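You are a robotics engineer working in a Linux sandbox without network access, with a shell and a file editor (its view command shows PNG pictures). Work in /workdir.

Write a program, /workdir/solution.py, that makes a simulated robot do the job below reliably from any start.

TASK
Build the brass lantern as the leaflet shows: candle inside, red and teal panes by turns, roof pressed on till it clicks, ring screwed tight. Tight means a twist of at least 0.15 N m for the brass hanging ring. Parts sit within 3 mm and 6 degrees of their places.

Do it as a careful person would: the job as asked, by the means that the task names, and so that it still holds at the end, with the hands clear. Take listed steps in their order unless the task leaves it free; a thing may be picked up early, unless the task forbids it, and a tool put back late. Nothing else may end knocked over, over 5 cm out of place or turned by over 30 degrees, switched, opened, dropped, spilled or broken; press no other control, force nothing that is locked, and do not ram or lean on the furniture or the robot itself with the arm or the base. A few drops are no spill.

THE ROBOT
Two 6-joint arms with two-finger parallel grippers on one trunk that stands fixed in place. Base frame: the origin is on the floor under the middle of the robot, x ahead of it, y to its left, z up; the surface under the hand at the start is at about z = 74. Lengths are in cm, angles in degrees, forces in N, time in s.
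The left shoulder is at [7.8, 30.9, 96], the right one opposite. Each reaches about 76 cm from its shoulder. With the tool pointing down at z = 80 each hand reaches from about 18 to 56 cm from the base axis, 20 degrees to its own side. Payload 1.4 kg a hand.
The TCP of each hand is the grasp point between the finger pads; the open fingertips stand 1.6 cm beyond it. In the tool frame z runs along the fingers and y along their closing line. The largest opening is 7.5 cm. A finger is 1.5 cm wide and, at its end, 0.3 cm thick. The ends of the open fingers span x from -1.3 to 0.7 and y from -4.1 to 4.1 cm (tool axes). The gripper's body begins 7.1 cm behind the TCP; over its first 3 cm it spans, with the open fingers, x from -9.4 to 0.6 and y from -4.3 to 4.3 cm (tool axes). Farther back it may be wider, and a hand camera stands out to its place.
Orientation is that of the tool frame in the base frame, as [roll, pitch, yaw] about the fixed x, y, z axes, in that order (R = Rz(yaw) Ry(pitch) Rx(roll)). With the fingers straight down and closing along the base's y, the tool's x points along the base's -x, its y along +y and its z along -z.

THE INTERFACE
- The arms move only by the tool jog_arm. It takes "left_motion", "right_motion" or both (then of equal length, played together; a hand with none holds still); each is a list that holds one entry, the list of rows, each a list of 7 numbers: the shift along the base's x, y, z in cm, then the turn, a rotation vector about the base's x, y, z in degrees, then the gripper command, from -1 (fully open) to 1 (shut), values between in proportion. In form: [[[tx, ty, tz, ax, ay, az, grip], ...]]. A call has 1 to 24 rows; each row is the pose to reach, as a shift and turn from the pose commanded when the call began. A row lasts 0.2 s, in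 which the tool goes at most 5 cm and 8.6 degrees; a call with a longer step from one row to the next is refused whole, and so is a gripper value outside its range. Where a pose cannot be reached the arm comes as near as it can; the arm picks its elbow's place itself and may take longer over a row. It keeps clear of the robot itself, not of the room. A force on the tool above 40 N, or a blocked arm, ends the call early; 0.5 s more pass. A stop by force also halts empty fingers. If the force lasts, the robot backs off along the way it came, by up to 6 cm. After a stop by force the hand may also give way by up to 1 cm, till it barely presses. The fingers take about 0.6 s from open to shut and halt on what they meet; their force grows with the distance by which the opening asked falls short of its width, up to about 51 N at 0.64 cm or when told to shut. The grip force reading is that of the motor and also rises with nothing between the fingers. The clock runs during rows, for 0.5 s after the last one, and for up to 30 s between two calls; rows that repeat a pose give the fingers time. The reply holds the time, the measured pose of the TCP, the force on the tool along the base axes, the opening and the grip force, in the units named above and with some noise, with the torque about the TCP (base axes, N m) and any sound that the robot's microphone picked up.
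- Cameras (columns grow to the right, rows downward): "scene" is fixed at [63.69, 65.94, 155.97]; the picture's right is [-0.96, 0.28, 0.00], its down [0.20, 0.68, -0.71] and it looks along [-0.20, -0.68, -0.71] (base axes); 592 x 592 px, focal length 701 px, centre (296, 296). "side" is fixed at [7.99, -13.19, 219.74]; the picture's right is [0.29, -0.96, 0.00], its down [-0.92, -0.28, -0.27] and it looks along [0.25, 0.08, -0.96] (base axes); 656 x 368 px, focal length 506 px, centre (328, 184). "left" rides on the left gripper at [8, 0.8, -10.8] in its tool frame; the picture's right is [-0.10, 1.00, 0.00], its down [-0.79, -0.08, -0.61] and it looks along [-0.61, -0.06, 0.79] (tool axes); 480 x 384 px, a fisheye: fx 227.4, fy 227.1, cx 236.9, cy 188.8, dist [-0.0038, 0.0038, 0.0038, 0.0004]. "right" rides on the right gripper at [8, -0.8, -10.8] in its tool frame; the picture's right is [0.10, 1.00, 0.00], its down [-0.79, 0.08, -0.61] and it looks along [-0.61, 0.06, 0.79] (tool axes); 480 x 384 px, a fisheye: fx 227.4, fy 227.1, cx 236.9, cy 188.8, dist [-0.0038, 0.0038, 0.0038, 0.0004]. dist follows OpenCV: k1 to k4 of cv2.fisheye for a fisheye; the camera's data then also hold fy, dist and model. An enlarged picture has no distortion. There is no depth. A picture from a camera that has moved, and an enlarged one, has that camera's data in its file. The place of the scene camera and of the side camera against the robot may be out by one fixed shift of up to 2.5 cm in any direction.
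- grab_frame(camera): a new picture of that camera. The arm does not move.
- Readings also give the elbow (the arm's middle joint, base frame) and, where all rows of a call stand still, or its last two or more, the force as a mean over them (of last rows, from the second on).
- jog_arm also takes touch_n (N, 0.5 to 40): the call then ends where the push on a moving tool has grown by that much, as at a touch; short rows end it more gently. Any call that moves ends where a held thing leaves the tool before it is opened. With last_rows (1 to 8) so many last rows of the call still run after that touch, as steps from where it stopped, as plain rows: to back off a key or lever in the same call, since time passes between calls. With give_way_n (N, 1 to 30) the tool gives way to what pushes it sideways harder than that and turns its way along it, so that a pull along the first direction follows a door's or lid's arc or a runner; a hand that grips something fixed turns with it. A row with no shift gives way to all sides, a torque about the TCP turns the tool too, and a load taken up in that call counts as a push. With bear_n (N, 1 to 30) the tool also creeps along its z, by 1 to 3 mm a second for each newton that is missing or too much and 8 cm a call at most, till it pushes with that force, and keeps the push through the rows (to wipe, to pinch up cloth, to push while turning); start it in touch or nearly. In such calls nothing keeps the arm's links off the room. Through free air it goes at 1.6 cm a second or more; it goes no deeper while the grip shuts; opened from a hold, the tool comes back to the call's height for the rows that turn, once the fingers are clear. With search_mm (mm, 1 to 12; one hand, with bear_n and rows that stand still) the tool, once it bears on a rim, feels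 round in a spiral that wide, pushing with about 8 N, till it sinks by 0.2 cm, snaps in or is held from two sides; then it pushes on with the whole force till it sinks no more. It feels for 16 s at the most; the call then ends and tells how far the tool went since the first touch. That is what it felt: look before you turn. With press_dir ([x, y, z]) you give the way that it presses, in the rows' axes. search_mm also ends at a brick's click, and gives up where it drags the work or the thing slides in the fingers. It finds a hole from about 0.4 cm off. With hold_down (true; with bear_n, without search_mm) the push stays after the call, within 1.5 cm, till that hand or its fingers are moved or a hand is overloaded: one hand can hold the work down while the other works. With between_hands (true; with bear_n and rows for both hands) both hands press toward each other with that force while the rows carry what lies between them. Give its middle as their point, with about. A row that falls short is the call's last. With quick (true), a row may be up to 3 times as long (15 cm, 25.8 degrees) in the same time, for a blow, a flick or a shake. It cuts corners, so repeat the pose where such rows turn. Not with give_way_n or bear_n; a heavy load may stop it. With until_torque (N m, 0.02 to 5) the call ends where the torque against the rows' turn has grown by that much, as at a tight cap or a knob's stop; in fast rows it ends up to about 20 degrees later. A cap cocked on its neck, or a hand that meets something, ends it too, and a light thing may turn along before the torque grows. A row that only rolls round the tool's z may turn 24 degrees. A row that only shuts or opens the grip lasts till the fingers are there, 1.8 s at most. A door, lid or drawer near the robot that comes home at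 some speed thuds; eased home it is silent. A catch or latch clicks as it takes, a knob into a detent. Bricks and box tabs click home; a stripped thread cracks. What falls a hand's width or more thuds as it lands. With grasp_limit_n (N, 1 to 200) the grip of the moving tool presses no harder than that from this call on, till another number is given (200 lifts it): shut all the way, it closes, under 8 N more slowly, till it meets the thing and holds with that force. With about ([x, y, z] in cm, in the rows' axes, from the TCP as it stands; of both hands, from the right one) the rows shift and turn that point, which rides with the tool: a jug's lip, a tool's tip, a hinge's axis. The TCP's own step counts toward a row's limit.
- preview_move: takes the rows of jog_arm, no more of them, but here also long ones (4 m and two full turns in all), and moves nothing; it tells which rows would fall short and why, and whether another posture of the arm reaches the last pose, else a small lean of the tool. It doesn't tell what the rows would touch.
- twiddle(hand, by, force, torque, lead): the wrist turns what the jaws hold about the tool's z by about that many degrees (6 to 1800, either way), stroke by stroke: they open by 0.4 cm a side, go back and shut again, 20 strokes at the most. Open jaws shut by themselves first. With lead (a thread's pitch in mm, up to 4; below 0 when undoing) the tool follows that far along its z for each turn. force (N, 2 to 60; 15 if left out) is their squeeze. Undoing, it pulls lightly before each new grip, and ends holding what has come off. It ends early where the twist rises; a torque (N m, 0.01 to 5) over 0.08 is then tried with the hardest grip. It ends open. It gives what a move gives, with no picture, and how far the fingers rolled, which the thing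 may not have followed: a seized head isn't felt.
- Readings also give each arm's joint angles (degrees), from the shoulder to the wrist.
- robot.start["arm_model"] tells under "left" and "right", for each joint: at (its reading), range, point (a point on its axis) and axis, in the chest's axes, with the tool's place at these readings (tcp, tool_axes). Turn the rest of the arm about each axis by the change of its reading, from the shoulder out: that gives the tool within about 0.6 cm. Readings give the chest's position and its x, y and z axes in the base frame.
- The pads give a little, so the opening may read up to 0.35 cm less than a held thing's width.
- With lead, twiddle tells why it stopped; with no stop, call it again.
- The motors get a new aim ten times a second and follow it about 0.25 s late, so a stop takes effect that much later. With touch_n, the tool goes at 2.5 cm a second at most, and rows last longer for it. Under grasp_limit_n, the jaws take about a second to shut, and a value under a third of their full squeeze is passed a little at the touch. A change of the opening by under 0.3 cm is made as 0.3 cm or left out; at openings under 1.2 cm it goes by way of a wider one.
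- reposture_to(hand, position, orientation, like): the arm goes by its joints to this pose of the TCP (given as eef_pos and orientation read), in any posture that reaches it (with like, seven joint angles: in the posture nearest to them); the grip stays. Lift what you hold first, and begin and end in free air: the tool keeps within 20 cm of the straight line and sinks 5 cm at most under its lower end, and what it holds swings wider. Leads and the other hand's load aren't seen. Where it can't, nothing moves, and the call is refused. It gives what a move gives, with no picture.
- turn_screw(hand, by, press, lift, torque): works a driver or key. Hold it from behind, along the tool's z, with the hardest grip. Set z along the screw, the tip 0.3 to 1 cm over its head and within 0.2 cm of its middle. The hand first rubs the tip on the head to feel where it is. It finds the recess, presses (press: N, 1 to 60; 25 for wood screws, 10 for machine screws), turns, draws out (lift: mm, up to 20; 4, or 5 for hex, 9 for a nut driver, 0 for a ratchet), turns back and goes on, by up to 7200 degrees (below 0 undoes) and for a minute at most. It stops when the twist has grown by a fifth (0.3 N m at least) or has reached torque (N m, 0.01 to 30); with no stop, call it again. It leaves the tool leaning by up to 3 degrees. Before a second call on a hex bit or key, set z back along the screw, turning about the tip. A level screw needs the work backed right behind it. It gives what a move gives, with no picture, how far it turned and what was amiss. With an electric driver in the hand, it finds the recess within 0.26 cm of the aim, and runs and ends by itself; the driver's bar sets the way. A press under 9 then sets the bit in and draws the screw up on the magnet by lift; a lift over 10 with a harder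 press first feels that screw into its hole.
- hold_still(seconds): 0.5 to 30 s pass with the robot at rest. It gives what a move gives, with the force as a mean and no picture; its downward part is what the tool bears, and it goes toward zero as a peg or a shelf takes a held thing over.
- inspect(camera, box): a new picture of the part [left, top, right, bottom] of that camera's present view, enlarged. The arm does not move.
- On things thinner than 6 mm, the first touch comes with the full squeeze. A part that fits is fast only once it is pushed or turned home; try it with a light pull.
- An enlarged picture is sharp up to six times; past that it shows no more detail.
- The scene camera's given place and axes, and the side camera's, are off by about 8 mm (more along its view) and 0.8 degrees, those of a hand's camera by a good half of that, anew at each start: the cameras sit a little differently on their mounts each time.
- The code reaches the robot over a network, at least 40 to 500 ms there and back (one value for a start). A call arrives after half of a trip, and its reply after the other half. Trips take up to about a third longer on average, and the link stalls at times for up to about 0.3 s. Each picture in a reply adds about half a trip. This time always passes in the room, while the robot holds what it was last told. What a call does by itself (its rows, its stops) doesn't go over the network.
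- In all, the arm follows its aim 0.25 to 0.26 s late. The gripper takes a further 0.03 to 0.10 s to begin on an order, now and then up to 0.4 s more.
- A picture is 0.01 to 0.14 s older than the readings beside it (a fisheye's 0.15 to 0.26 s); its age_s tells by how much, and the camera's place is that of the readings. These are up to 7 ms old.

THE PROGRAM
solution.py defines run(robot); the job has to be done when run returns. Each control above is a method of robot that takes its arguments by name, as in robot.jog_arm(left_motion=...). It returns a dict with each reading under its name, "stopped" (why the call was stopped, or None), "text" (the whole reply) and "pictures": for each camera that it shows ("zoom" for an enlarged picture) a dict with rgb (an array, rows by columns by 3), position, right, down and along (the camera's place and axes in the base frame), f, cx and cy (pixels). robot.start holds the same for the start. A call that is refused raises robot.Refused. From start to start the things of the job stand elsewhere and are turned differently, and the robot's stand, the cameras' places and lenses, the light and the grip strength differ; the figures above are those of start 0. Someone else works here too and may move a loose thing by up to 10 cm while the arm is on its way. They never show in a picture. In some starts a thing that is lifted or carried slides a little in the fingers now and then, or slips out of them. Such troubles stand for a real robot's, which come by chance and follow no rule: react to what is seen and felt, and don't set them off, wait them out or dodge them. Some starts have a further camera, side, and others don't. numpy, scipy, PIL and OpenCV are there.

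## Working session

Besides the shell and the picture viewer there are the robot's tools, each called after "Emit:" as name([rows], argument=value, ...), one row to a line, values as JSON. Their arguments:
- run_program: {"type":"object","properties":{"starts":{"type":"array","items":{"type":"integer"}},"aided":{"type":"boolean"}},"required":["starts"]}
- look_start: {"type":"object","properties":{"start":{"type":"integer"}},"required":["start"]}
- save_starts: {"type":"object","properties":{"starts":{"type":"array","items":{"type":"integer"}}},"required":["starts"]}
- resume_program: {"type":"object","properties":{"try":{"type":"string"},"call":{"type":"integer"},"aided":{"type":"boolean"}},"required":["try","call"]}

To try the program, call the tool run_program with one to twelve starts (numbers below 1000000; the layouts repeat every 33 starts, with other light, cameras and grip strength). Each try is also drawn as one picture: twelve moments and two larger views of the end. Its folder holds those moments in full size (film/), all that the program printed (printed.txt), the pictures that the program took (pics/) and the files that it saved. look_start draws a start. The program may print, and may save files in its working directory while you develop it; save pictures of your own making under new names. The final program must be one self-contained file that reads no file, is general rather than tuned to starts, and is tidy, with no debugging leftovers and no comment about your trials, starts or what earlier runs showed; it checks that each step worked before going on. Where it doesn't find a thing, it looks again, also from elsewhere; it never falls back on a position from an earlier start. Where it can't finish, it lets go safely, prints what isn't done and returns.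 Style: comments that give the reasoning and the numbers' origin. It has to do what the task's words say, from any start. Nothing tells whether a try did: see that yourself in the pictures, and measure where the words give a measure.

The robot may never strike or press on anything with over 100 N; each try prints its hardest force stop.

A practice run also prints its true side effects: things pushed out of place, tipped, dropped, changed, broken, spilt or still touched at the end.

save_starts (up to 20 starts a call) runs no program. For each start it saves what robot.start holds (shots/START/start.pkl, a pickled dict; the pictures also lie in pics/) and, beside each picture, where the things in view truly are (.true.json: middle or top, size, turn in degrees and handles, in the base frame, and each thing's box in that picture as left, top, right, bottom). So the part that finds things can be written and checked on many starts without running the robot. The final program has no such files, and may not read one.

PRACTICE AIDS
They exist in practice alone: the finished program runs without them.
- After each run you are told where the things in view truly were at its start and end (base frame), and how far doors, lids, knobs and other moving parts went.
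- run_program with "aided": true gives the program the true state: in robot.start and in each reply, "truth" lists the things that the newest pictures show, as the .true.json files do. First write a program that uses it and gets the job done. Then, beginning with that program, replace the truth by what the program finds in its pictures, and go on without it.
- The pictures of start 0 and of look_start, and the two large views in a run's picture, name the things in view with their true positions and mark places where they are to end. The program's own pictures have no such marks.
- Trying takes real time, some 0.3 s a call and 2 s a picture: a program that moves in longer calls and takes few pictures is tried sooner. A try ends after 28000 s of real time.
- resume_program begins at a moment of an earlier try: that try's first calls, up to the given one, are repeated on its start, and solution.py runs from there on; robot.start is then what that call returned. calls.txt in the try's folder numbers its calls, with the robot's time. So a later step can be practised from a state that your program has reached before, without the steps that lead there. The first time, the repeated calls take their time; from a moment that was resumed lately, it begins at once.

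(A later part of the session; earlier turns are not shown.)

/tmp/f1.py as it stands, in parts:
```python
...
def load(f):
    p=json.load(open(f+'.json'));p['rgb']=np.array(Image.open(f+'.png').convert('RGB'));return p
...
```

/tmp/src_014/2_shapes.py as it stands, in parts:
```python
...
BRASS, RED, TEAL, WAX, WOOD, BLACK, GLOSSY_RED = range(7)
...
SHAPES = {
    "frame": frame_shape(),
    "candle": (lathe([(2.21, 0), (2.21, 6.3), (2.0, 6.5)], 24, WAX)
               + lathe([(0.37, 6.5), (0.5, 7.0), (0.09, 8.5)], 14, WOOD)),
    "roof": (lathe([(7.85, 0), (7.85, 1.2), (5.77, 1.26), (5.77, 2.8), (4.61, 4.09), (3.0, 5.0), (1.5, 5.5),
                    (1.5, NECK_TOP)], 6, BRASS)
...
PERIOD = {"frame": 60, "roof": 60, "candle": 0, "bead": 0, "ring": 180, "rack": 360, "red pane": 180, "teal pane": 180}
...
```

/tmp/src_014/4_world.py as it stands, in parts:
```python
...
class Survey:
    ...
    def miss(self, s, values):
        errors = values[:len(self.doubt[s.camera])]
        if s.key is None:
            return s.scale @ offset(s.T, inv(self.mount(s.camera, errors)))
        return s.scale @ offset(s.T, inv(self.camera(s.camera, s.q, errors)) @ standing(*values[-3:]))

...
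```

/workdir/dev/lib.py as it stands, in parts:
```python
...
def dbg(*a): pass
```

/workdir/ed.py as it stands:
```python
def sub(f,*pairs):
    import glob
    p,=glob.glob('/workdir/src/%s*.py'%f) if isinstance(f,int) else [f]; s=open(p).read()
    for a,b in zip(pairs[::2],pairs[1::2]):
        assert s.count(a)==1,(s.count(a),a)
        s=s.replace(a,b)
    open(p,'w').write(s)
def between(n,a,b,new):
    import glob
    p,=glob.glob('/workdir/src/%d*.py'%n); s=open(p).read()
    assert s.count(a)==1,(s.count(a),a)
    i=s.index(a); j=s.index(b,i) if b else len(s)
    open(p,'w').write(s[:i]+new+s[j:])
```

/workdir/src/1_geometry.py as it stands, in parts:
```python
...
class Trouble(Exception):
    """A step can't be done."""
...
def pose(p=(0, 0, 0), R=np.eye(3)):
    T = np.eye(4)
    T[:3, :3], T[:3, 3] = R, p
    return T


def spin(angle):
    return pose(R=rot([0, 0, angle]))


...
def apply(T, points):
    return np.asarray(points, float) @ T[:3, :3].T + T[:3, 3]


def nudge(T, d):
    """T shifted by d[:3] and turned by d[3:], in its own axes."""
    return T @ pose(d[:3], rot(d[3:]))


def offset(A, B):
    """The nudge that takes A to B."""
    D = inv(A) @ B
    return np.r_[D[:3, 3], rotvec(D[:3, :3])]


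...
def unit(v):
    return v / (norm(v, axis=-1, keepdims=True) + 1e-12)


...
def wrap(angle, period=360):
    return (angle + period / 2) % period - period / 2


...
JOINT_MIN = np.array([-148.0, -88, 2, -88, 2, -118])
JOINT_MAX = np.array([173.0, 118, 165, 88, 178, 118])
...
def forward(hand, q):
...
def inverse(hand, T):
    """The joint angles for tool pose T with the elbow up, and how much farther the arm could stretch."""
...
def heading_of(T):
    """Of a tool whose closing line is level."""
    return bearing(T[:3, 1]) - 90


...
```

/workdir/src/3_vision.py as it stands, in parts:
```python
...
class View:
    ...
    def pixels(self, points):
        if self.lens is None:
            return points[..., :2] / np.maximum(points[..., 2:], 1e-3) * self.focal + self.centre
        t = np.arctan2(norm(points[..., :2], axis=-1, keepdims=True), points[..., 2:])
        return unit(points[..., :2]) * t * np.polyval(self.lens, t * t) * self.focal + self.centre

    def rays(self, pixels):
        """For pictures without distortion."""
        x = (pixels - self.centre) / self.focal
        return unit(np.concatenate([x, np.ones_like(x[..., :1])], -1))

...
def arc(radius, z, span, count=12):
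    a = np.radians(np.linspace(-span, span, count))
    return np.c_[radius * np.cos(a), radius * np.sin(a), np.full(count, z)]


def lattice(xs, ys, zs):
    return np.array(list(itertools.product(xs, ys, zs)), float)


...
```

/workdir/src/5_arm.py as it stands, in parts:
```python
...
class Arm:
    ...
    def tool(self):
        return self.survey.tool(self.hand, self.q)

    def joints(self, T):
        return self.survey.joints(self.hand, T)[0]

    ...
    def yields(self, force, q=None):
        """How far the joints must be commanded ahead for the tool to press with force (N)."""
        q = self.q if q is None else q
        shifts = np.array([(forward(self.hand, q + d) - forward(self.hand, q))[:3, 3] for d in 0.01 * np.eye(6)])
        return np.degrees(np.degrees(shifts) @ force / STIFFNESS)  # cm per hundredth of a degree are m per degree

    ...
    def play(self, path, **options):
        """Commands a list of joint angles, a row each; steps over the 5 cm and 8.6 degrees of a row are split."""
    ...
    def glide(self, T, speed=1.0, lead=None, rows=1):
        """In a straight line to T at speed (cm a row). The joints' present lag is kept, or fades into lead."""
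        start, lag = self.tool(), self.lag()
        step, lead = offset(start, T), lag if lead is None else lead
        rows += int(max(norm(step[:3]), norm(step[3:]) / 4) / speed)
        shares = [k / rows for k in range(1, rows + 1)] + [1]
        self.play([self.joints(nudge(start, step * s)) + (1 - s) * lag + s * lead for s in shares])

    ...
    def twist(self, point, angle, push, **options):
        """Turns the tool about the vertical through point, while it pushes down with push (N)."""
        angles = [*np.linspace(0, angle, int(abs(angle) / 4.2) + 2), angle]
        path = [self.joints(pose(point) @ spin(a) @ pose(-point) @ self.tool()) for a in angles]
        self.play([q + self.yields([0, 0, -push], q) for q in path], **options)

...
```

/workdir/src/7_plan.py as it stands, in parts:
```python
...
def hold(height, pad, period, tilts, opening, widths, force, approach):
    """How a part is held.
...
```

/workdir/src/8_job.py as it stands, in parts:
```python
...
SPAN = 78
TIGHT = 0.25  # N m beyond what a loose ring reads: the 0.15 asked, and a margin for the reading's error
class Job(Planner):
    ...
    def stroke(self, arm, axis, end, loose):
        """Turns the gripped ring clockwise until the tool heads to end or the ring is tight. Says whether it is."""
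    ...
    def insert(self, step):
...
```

View /tmp/m.png

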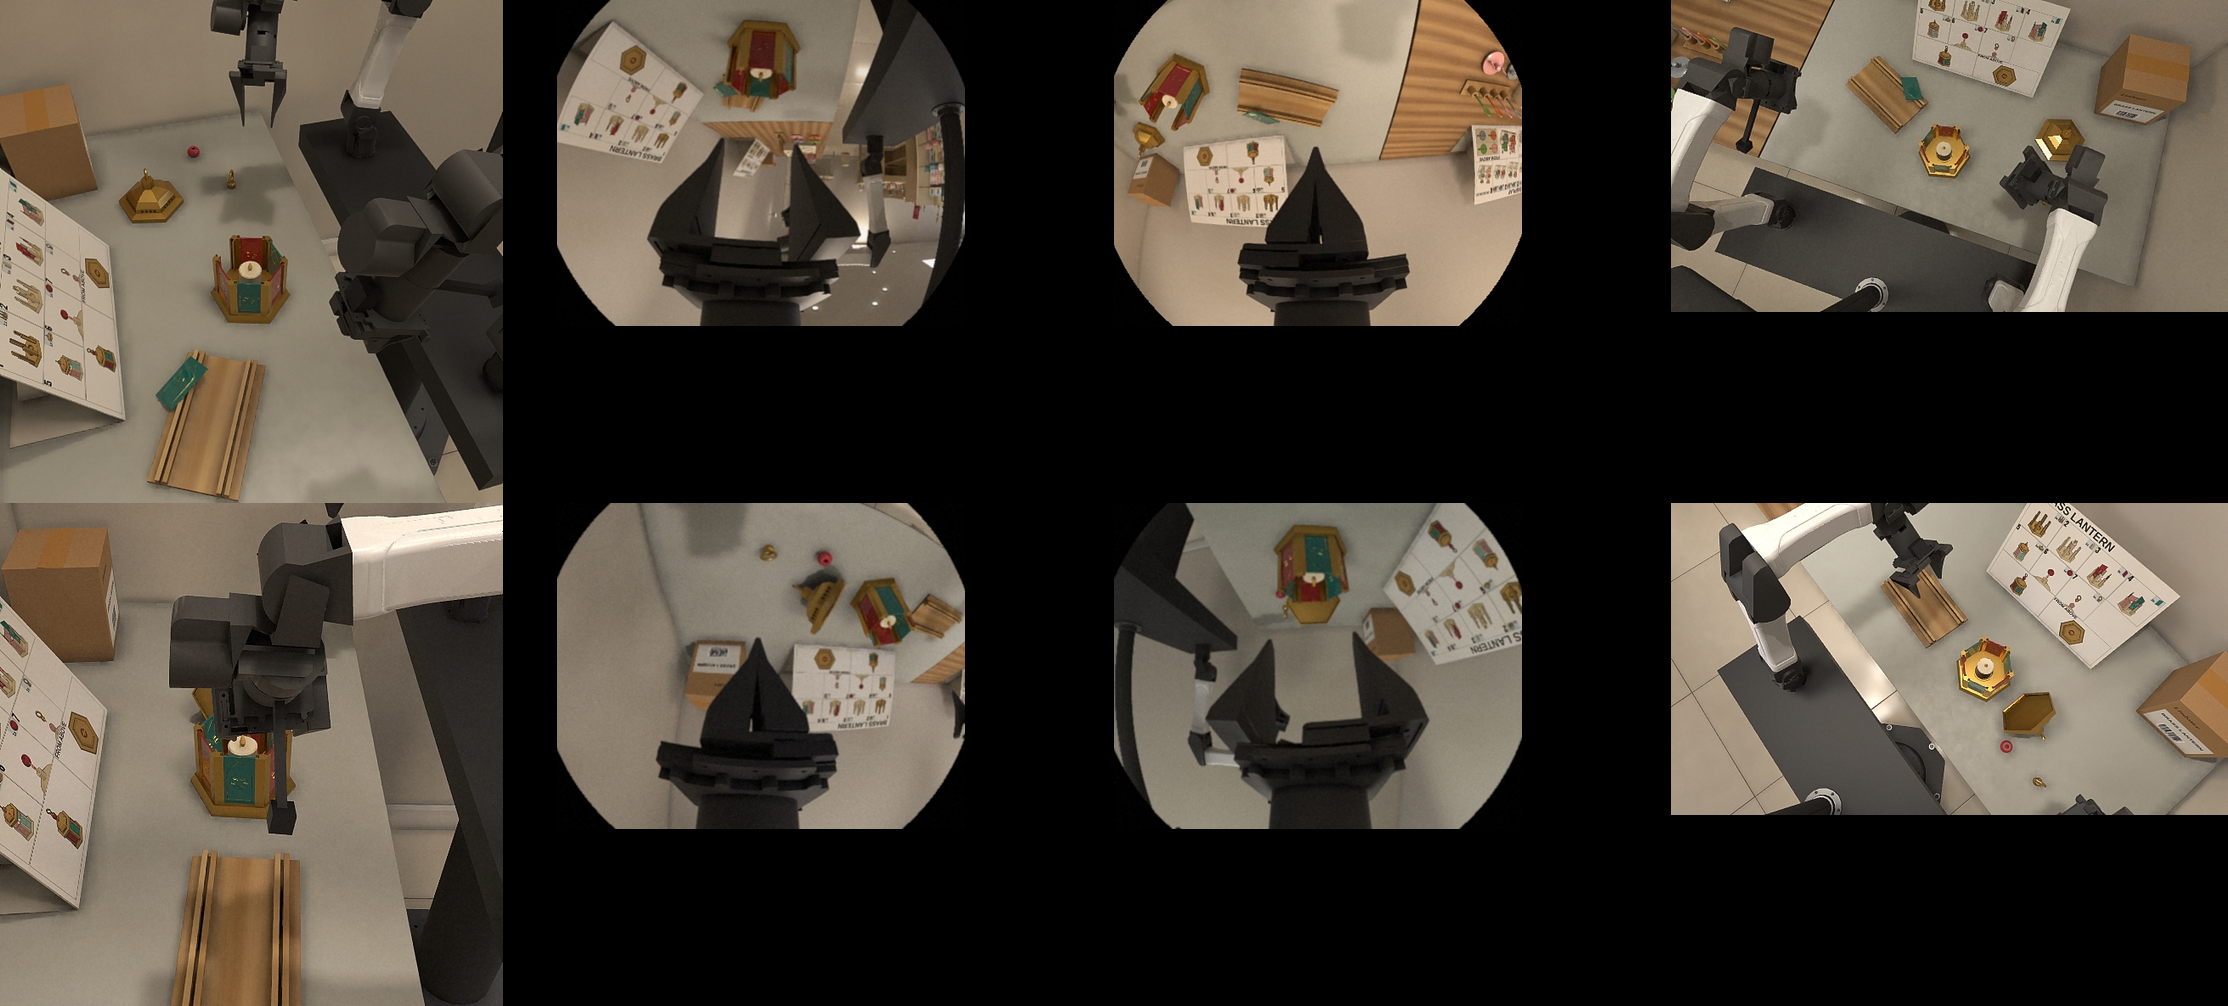

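View /tmp/m2.png

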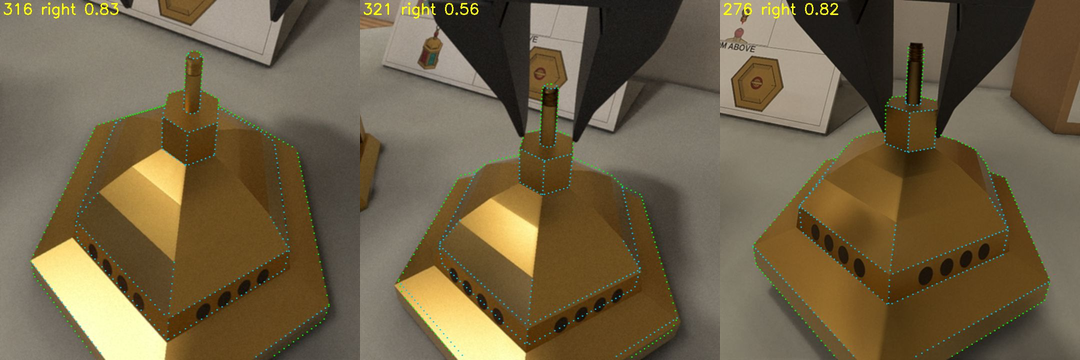

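```bash
cd /workdir && cat > dev/slides.py <<'E'
import glob,re,sys,numpy as np
n=0
for f in sorted(sum((glob.glob('/workdir/runs/%s_*/log.txt'%a) for a in sys.argv[1:]),[])):
    hand=None; held=False
    for l in open(f):
        m=re.search(r'===== (.*)',l)
        if m: part=m.group(1)
        m=re.search(r'\] grip (\w+)',l)
        if m: hand=m.group(1); held=False
        if '] shut' in l: held=True; n+=1; t0=l.split(']')[0]
        if 'seen' in l or 'screw' in l or '] press' in l: held=False
        m=re.search(r'locate (\w+) (.*?) ([\d.]+) ([\d.]+) \[(.*)\]',l)
        if m and held and m.group(1)==hand and m.group(2)==part:
            d=np.array(m.group(5).split(),float)
            if np.abs(d[:3]).max()>.3 or np.abs(d[3:]).max()>2: print(f.split('/')[-2],t0,l.strip())
print(n)
E
python3 dev/slides.py 010 011 012 014 016; python3 - <<'E'
import pickle
for r,c in (('016_start6',278),('016_start7',324),('016_start10',265)):
    st,rec=pickle.load(open('/workdir/runs/%s/rec.pkl'%r,'rb'))
    print([l for i in (c-1,c,c+1) for l in rec[i][2]['text'].split('\n') if 'heard' in l])
    t={x['name']+str(x['centre']):x for k,kw,o in rec[-4:] for x in o.get('truth') or []}
    for x in t.values():
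        if ('roof' in x['name'] and r!='016_start10') or (r=='016_start10' and 'pane' in x['name'] and x['centre'][2]<78): print(x)
E
```

```text
016_start11 [147 174s [153 183s]    locate left red pane 0.85 0.9 [ 0.    0.14 -0.44  0.74  0.16  0.2 ]
016_start11 [234 297s [240 307s]    locate left teal pane 0.81 0.91 [-0.02 -0.03 -0.37 -0.1   0.1   0.01]
016_start14 [117 180s [119 183s]    locate left red pane 0.91 0.86 [ 0.04  0.07  0.06 -0.11  2.84  0.48]
016_start15 [200 280s [202 282s]    locate left red pane 0.92 0.93 [ 0.29 -0.05 -1.22  0.07 -1.81 -0.46]
016_start15 [341 504s [348 516s]    locate left teal pane 0.91 0.9 [ 0.08  0.06 -0.59  0.32 -0.39 -0.23]
016_start15 [373 552s [380 564s]    locate left teal pane 0.9 0.89 [-0.    0.05 -0.42  0.33 -0.26 -0.01]
016_start15 [409 607s [411 610s]    locate right roof 0.85 0.96 [-0.49  0.13 -0.04 -0.19  2.28 -0.03]
016_start19 [302 438s [304 440s]    locate right roof 0.83 0.97 [-0.32 -0.09  0.33 -0.51  0.67 -0.3 ]
016_start7 [286 449s [293 461s]    locate left teal pane 0.88 0.89 [-0.01 -0.05 -0.42 -0.34  0.16  0.48]
016_start7 [319 505s [321 507s]    locate right roof 0.56 0.91 [-0.04 -0.19 -1.82 -0.43 -3.41 -0.44]
164
[]
{'name': 'brass lantern roof', 'centre': [52.1, -12.3, 79.3], 'size': [15.7, 13.6, 10.7], 'yaw': 0.0, 'tilt': 0, 'foot_top_z': [74.0, 84.7]}
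[]
{'name': 'brass lantern roof', 'centre': [47.9, -16.5, 77.3], 'size': [15.7, 13.6, 10.7], 'yaw': -135.0, 'tilt': 124, 'foot_top_z': [65.8, 88.7]}
[]
{'name': 'teal glass pane', 'centre': [56.3, 12.8, 76.1], 'size': [5.4, 0.3, 9.3], 'yaw': -61.0, 'tilt': 77, 'foot_top_z': [74.0, 78.2]}
{'name': 'pane rack', 'centre': [52.6, 20.1, 75.1], 'size': [24.0, 15.0, 2.2], 'yaw': -116.0, 'tilt': 0, 'foot_top_z': [74.0, 76.2]}
```

```bash
cd /workdir && cp -r src /tmp/src_016 && git init -q 2>/dev/null; git mv 2>/dev/null; mv src/8_job.py src/9_job.py && cat > src/8_rescue.py <<'E'
# ------------------------------------------------------------------------------------- picking up and setting down

LYING = {"roof": 124, "ring": 102}  # lean of a part that lies on its side, if not 90: from the outline of its shape
STUD_HOLD = hold(9.0, (0.0, 0.7), 15, (), 3.5, [0.8], 50, 5)  # the neck of a lying roof is hard to get at
HUE = {"red pane": RED, "bead": RED, "teal pane": TEAL, "candle": WAX}  # all else looks more or less like brass


def likely_poses(view, blob, name, count=5):
    """The poses, in the camera's frame, in which the part's convex outline is most like that of a blob of pixels."""
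    shape = SHAPES[name]
    corners = shape.ends[shape.paint == shape.paint[0]].reshape(-1, 3)
    middle = (corners.min(0) + corners.max(0)) / 2
    corners = corners[ConvexHull(corners).vertices] - middle
    # An outline is described by how far it extends in 24 directions, seen along the ray to the blob.
    ray = view.rays(blob.mean(0))
    across = unit(np.cross([0, 1, 0], ray))
    axes = np.c_[across, np.cross(ray, across), ray]
    ways = arc(1, 0, 172.5, 24)[:, :2]
    seen = view.rays(blob) @ axes
    extent = (seen[:, :2] / seen[:, 2:] @ ways.T).max(0)
    turns = Rotation.from_euler("ZYZ", lattice(range(0, 360, 10), range(5, 180, 10), range(0, PERIOD[name] or 1, 15)),
                                degrees=True).as_matrix()
    options = []
    for R in turns:
        terms = np.c_[(corners @ R[:2].T @ ways.T).max(0), ways]
        (scale, x, y), miss = np.linalg.lstsq(terms, extent, rcond=None)[:2]
        options.append((miss.sum(), pose(axes @ [x, y, 1] / scale, axes @ R) @ pose(-middle)))
    poses = []
    for _, T in sorted(options, key=lambda option: option[0]):
        placed = apply(T, corners) - apply(T, middle)
        if all(norm(placed[:, None] - other, axis=2).min(1).max() > 0.12 * np.ptp(corners) for _, other in poses):
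            poses.append((T, placed))
        if len(poses) == count:
            break
    return [T for T, _ in poses]
E
cat > /tmp/p.py <<'E'
import sys
sys.path.insert(0,'/workdir')
from ed import sub,between
sub(5,'''        return self.survey.joints(self.hand, T)[0]

    def room''','''        q, room = self.survey.joints(self.hand, T)
        if room < -1:
            raise Trouble("a place is out of the %s arm's reach" % self.hand)
        return q

    def room''',
'''for t in [*eased, 1, 1]])''','''for t in [*eased, 1, 1]], pace=10)''')
between(5,'    def play(self','        while poses:','''    def play(self, path, pace=4.5, **options):
        """Commands a list of joint angles, a row each.

        Steps over a row's 5 cm and 8.6 degrees are split, and so are those over pace degrees at a joint: near full
        stretch a small shift throws the elbow about.
        """
        poses, last = [], self.command
        for q in np.clip(path, JOINT_MIN, JOINT_MAX):
            step, swing = offset(last, forward(self.hand, q)), np.abs(q - inverse(self.hand, last)[0]).max()
            parts = int(max(norm(step[:3]) / 4.8, norm(step[3:]) / 8.0, swing / pace)) + 1
            poses += [nudge(last, step * k / parts) for k in range(1, parts + 1)]
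            last = poses[-1]
''')
between(9,'    def stroke(self','    def insert(self','''    def stroke(self, arm, axis, angle, loose):
        """Turns the gripped ring clockwise by angle, unless it gets tight before. Says whether it did.

        The torque is only steady at rest. Between readings the lantern turns along on the table long before the
        thread could strip.
        """
        legs = int(angle / 35) + 1
        for leg in range(legs + 1):
            friction = np.clip(np.median(loose), 0.03, 0.1)
            if leg:
                arm.twist(axis, -angle / legs, 1.5)
                loose.append(arm.torque[2])
                dbg(' loose', arm.torque, arm.force)
            if arm.torque[2] > friction + 0.1 and self.tighten(arm, axis, friction):
                return True
        return False

    def tighten(self, arm, axis, friction):
        """Small slow steps tell a seated ring from noise. A growing push keeps the lantern from turning along."""
        T = arm.tool()
        for k in range(1, 7):
            arm.glide(pose(axis) @ spin(-1.4 * k) @ pose(-axis) @ T, lead=arm.yields([0, 0, -1.5 * k]), rows=3)
            dbg(' tighten', k, arm.torque, arm.force, arm.opening, wrap(heading_of(arm.tool()) - heading_of(T)), friction)
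            if arm.torque[2] - friction > TIGHT:
                return True
        return False

''')
sub(9,'''            if arm.torque[2] > friction + 0.1 and self.tighten(arm, axis, friction):
                return True
''','''            if arm.torque[2] > friction + 0.1:
                return self.tighten(arm, axis, friction)
''','heading - span, loose','angle + span, loose','SPAN = 78\n','',
'''            span = max(itertools.takewhile(lambda a: arm.room(ahead @ spin(a) @ G, ahead @ spin(-a) @ G) > 1.2,
                                           range(0, SPAN + 1, 2)), default=0)
''','''            within = itertools.takewhile(lambda a: arm.room(ahead @ spin(a) @ G, ahead @ spin(-a) @ G) > 1.3,
                                         range(0, 73, 2))
            span = max(within, default=0) - 8  # tightening may need a little more
''','manages some 150','manages some 130')
E
python3 /tmp/p.py; rm -rf .git
```

```text
(no output)
```

```bash
cd /workdir && ls && wc -l src/*.py dev/*.py && cat mk.sh && cat src/1_geometry.py src/2_shapes.py
```

```text
__pycache__
dev
ed.py
mk.sh
mont.py
pics
rs.sh
runs
shots
solution.py
src
start0
   148 src/1_geometry.py
   123 src/2_shapes.py
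   272 src/3_vision.py
   107 src/4_world.py
   185 src/5_arm.py
   274 src/6_bench.py
   178 src/7_plan.py
    35 src/8_rescue.py
   348 src/9_job.py
     8 dev/calls.py
    88 dev/debug.py
    29 dev/e1.py
    26 dev/e2.py
    26 dev/e3.py
    32 dev/e4.py
    15 dev/e5.py
    27 dev/e6.py
    37 dev/e7.py
    42 dev/ex.py
    48 dev/kin.py
  1573 dev/lib.py
     7 dev/r1.py
    38 dev/shapes0.py
    16 dev/slides.py
    40 dev/tools.py
   204 dev/vis.py
  3926 total
#!/bin/bash
# mk.sh [extra files] : development build
cd /workdir; cat src/[1-9]*.py "$@" dev/debug.py > solution.py; python3 -m py_compile solution.py
"""Builds the brass lantern: candle, red panes, teal panes, roof, bead, hanging ring.

The fits are about a millimetre wide, while the arms' readings are off by degrees. So each part is located by
laying a model of its edges over enlarged pictures, the same sightings calibrate arms and cameras, and a held part
is brought to its seat by what a picture of both shows. Lengths are in cm, angles in degrees, poses 4x4 matrices.
"""
import itertools
from contextlib import suppress
from types import SimpleNamespace

import cv2
import numpy as np
from numpy.linalg import inv, norm
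from scipy.spatial import ConvexHull
from scipy.spatial.transform import Rotation

TABLE = 74.0  # height of the table, from the robot's description; calibration takes up what it is off by


class Trouble(Exception):
    """A step can't be done."""


# ---------------------------------------------------------------------------------------------------- geometry

def rot(vector):
    return cv2.Rodrigues(np.radians(np.asarray(vector, float)))[0]


def rotvec(R):
    return np.degrees(Rotation.from_matrix(R).as_rotvec())


def pose(p=(0, 0, 0), R=np.eye(3)):
    T = np.eye(4)
    T[:3, :3], T[:3, 3] = R, p
    return T


def spin(angle):
    return pose(R=rot([0, 0, angle]))


def up(height):
    return pose([0, 0, height])


def standing(x, y, yaw=0.0):
    return pose([x, y, TABLE]) @ spin(yaw)


def apply(T, points):
    return np.asarray(points, float) @ T[:3, :3].T + T[:3, 3]


def nudge(T, d):
    """T shifted by d[:3] and turned by d[3:], in its own axes."""
    return T @ pose(d[:3], rot(d[3:]))


def offset(A, B):
    """The nudge that takes A to B."""
    D = inv(A) @ B
    return np.r_[D[:3, 3], rotvec(D[:3, :3])]


def carried(T):
    """The matrix that turns a small nudge of a frame into the nudge of what is fixed at T in that frame."""
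    R = T[:3, :3].T
    return np.block([[R, R @ np.radians(np.cross(np.eye(3), T[:3, 3]).T)], [np.zeros((3, 3)), R]])


def unit(v):
    return v / (norm(v, axis=-1, keepdims=True) + 1e-12)


def bearing(v):
    return np.degrees(np.arctan2(v[1], v[0]))


def yaw_of(T):
    return bearing(T[:3, 0])


def lean_of(T):
    return np.degrees(np.arccos(np.clip(T[2, 2], -1, 1)))


def wrap(angle, period=360):
    return (angle + period / 2) % period - period / 2


def ramp(x, zero, one):
    return np.clip((x - zero) / (one - zero), 0, 1)


# -------------------------------------------------------------------------------------------------- kinematics
# Link lengths and joint ranges are those of robot.start["arm_model"], without its fixed third joint.

SIDE = {"left": -1, "right": 1}
UPPER_ARM, FOREARM, FOREARM_CRANK = 26.4, np.hypot(24.5, 6.0), np.degrees(np.arctan2(6.0, 24.5))
JOINT_MIN = np.array([-148.0, -88, 2, -88, 2, -118])
JOINT_MAX = np.array([173.0, 118, 165, 88, 178, 118])
LEVEL_TOOL = np.array([[0, 0, 1.0], [0, 1, 0], [-1, 0, 0]])


def shoulder(hand):
    return np.array([6.0, -30.0 * SIDE[hand], 96.0])


def forward(hand, q):
    s = SIDE[hand]
    R = rot([0, 0, s * q[0]])
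    p = shoulder(hand) + R @ [2, 0, 0]
    for turn, link in (([0, q[1], 0], [0, 0, UPPER_ARM]), ([0, q[2] - 90, 0], [24.5, 0, 6]),
                       ([0, q[3], 0], [7.4, 0, 0]), ([0, 0, s * (90 - q[4])], [16.63, 0, 0]),
                       ([s * q[5], 0, 0], [0, 0, -4.4])):
        R = R @ rot(turn)
        p = p + R @ link
    return pose(p, R @ LEVEL_TOOL)


def inverse(hand, T):
    """The joint angles for tool pose T with the elbow up, and how much farther the arm could stretch."""
    s = SIDE[hand]
    wrist = apply(T, [-4.4, 0, -16.63]) - shoulder(hand)
    R = rot([0, 0, -bearing(wrist)]) @ T[:3, :3] @ LEVEL_TOOL.T
    pitch, swing, roll = np.arctan2(-R[2, 0], R[0, 0]), np.arcsin(np.clip(R[1, 0], -1, 1)), np.arctan2(-R[1, 2], R[1, 1])
    out, high = norm(wrist[:2]) - 2 - 7.4 * np.cos(pitch), wrist[2] + 7.4 * np.sin(pitch)
    span = np.hypot(out, high)
    bend = np.arccos(np.clip((span ** 2 - UPPER_ARM ** 2 - FOREARM ** 2) / (2 * UPPER_ARM * FOREARM), -1, 1))
    lift = np.arctan2(out, high) - np.arctan2(FOREARM * np.sin(bend), UPPER_ARM + FOREARM * np.cos(bend))
    lift, bend, pitch, swing, roll = np.degrees([lift, bend, pitch, swing, roll])
    elbow = bend + FOREARM_CRANK
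    return (np.array([s * bearing(wrist), lift, elbow, pitch - lift - elbow + 90, 90 - s * swing, s * roll]),
            UPPER_ARM + FOREARM - span)


def heading_of(T):
    """Of a tool whose closing line is level."""
    return bearing(T[:3, 1]) - 90


def tool_at(p, heading, tilt):
    """The tool at p with its closing line level and its fingers raised by tilt from straight down, toward heading."""
    return pose(p, rot([0, 0, heading]) @ rot([0, 90 - tilt, 0]) @ LEVEL_TOOL)


# ------------------------------------------------------------------------------------------------------ shapes
# Sizes were measured on enlarged pictures of the kit. Each part's origin is the middle of its foot.

BRASS, RED, TEAL, WAX, WOOD, BLACK, GLOSSY_RED = range(7)


class Shape:
    """Edges, each with the normals of its two faces and its paint, and the triangles that can hide things."""

    def __init__(self, ends, normals, paint, triangles):
        self.ends, self.normals, self.paint, self.triangles = ends, normals, paint, triangles

    def __add__(self, other):
        return Shape(*map(np.concatenate, zip(vars(self).values(), vars(other).values())))

    def at(self, T):
        return Shape(apply(T, self.ends), self.normals @ T[:3, :3].T, self.paint, apply(T, self.triangles))

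    def corners(self):
        return self.ends.reshape(-1, 3)


def loft(rings, paint, caps=True, convex=True):
    """The skin over a stack of counter-clockwise rings of points."""
    n, k = np.shape(rings)[:2]
    V = np.reshape(rings, (-1, 3)).astype(float)
    faces = [[i * k + j, i * k + (j + 1) % k, (i + 1) * k + (j + 1) % k, (i + 1) * k + j]
             for i in range(n - 1) for j in range(k)]
    lids = [list(range(k))[::-1], list(range((n - 1) * k, n * k))] if caps else []
    sides = {}
    for face in faces + lids:
        normal = unit(np.cross(V[face], np.roll(V[face], -1, 0)).sum(0))
        for a, b in zip(face, face[1:] + face[:1]):
            sides.setdefault((min(a, b), max(a, b)), []).append(normal)
    sides = {edge: normals for edge, normals in sides.items() if len(normals) == 2}
    triangles = [[f[0], a, b] for f in faces + (lids if convex else []) for a, b in zip(f[1:], f[2:])]
    return Shape(V[np.array(list(sides))], np.array(list(sides.values())), np.full(len(sides), paint), V[triangles])


def lathe(profile, corners, paint, caps=True):
    """A round or many-sided body from (radius, height) pairs."""
    a = np.arange(corners) * 2 * np.pi / corners
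    return loft([np.c_[r * np.cos(a), r * np.sin(a), np.full(corners, z)] for r, z in profile], paint, caps)


def block(low, high, paint):
    (x0, y0, z0), (x1, y1, z1) = low, high
    return loft([[(x0, y0, z), (x1, y0, z), (x1, y1, z), (x0, y1, z)] for z in (z0, z1)], paint)


FLOOR, POST_TOP = 1.8, 11.3  # heights in the frame
PANE_RADIUS = 5.8  # from the frame's axis to the middle of a groove
PANE_WIDTH, PANE_HEIGHT = 5.4, 9.3
NECK_TOP, STUD_TOP = 7.6, 10.7  # heights on the roof
BEAD_HEIGHT = 2.4
EYE_HEIGHT = 3.2  # middle of the hanging ring's loop


def frame_shape():
    def section(groove, z):
        half = [(0.51, -2.25), (groove, -2.25), (groove, -2.78), (-groove, -2.78), (-groove, -2.25), (-0.51, -2.25)]
        half = apply(spin(30), [(PANE_RADIUS + x, y, z) for x, y in half])
        outer, inner = (PANE_RADIUS + np.array([0.51, -0.51])) / np.cos(np.pi / 6)
        return [(outer, 0, z), *half, (inner, 0, z), *(half[::-1] * [1, -1, 1])]

    post = loft([section(0.205, FLOOR), section(0.205, 11.0), section(0.345, POST_TOP)], BRASS, convex=False)
    base = lathe([(8.31, 0), (8.31, 0.5), (7.62, FLOOR)], 6, BRASS)
    cup = lathe([(2.76, FLOOR), (2.76, 2.7), (2.51, 2.7), (2.25, FLOOR)], 24, BRASS, caps=False)
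    return sum((post.at(spin(60 * k)) for k in range(6)), base + cup)


def bead_shape():
    a = np.linspace(-1, 1, 7) * np.arcsin(1.2 / 1.61)
    belly = zip(1.675 * np.cos(a), 1.2 + 1.61 * np.sin(a))
    bore = [(0.56, BEAD_HEIGHT), (0.44, 2.28), (0.44, 0.12), (0.56, 0)]
    return lathe([*bore[2:], *belly, *bore[:3]], 24, GLOSSY_RED, caps=False)


def ring_shape():
    a = np.radians(np.arange(12) * 30)
    wire = np.c_[1.5 + 0.345 * np.cos(a), 0.345 * np.sin(a), 0 * a]
    loop = loft([wire @ rot([0, 90 - 30 * k, 0]).T + [0, 0, EYE_HEIGHT] for k in range(13)], BRASS, caps=False)
    return lathe([(1.1, 0), (1.1, 1.2), (0.7, 1.6)], 24, BRASS) + loop


def rack_shape():
    rails = (block((row + x, -12, 0.8), (row + x + 0.76, 12, 2.2), WOOD) for row in (-5, 5) for x in (-1, 0.24))
    return sum(rails, block((-7.5, -12, 0), (7.5, 12, 0.8), WOOD))


def fingers_shape(opening):
    """In the tool's frame. Per level: near and far edge along x, inner and outer face along y, and z."""
    levels = ((0.64, -6.14, 0.29, 2.2, -4.8), (0.7, -2.9, 0.04, 0.71, -1.2), (0.62, -0.67, -0.02, 0.25, 1.37))
    rings = np.array([[(far, inner, z), (near, inner, z), (0.5, outer, z), (far, outer, z)]
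                      for near, far, inner, outer, z in levels]) + [0, opening / 2, 0]
    return loft(rings, BLACK, caps=False) + loft(rings[:, ::-1] * [1, -1, 1], BLACK, caps=False)


PALM = block((-9.4, -6.2, -12), (0.7, 6.2, -4.8), BLACK)
SHAPES = {
    "frame": frame_shape(),
    "candle": (lathe([(2.21, 0), (2.21, 6.3), (2.0, 6.5)], 24, WAX)
               + lathe([(0.37, 6.5), (0.5, 7.0), (0.09, 8.5)], 14, WOOD)),
    "roof": (lathe([(7.85, 0), (7.85, 1.2), (5.77, 1.26), (5.77, 2.8), (4.61, 4.09), (3.0, 5.0), (1.5, 5.5),
                    (1.5, NECK_TOP)], 6, BRASS)
             + lathe([(0.395, NECK_TOP), (0.395, 10.53), (0.29, STUD_TOP)], 16, BRASS)),
    "bead": bead_shape(),
    "ring": ring_shape(),
    "rack": rack_shape(),
    "red pane": block((-0.15, -PANE_WIDTH / 2, 0), (0.15, PANE_WIDTH / 2, PANE_HEIGHT), RED),
    "teal pane": block((-0.15, -PANE_WIDTH / 2, 0), (0.15, PANE_WIDTH / 2, PANE_HEIGHT), TEAL),
}
# The turn about its axis after which a thing looks the same; 0 for round things.
PERIOD = {"frame": 60, "roof": 60, "candle": 0, "bead": 0, "ring": 180, "rack": 360, "red pane": 180, "teal pane": 180}
# Upright cylinders (x, y, radius, top) that enclose a thing, for keeping the hands clear of it.
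BULK = {"frame": [(0, 0, 8.3, FLOOR), (0, 0, 7.3, POST_TOP)], "candle": [(0, 0, 2.2, 6.5), (0, 0, 0.5, 8.6)],
        "roof": [(0, 0, 7.85, 1.3), (0, 0, 5.8, 3.4), (0, 0, 4, 5.2), (0, 0, 1.5, NECK_TOP), (0, 0, 0.4, STUD_TOP)],
        "bead": [(0, 0, 1.7, BEAD_HEIGHT)], "ring": [(0, 0, 1.9, 5.1)],
        "rack": [(x, y, 5, 2.2) for x in (-4, 4) for y in (-8, 0, 8)],
        "red pane": [(0, y, 1, PANE_HEIGHT) for y in (-1.8, 0, 1.8)]}
BULK["teal pane"] = BULK["red pane"]
```

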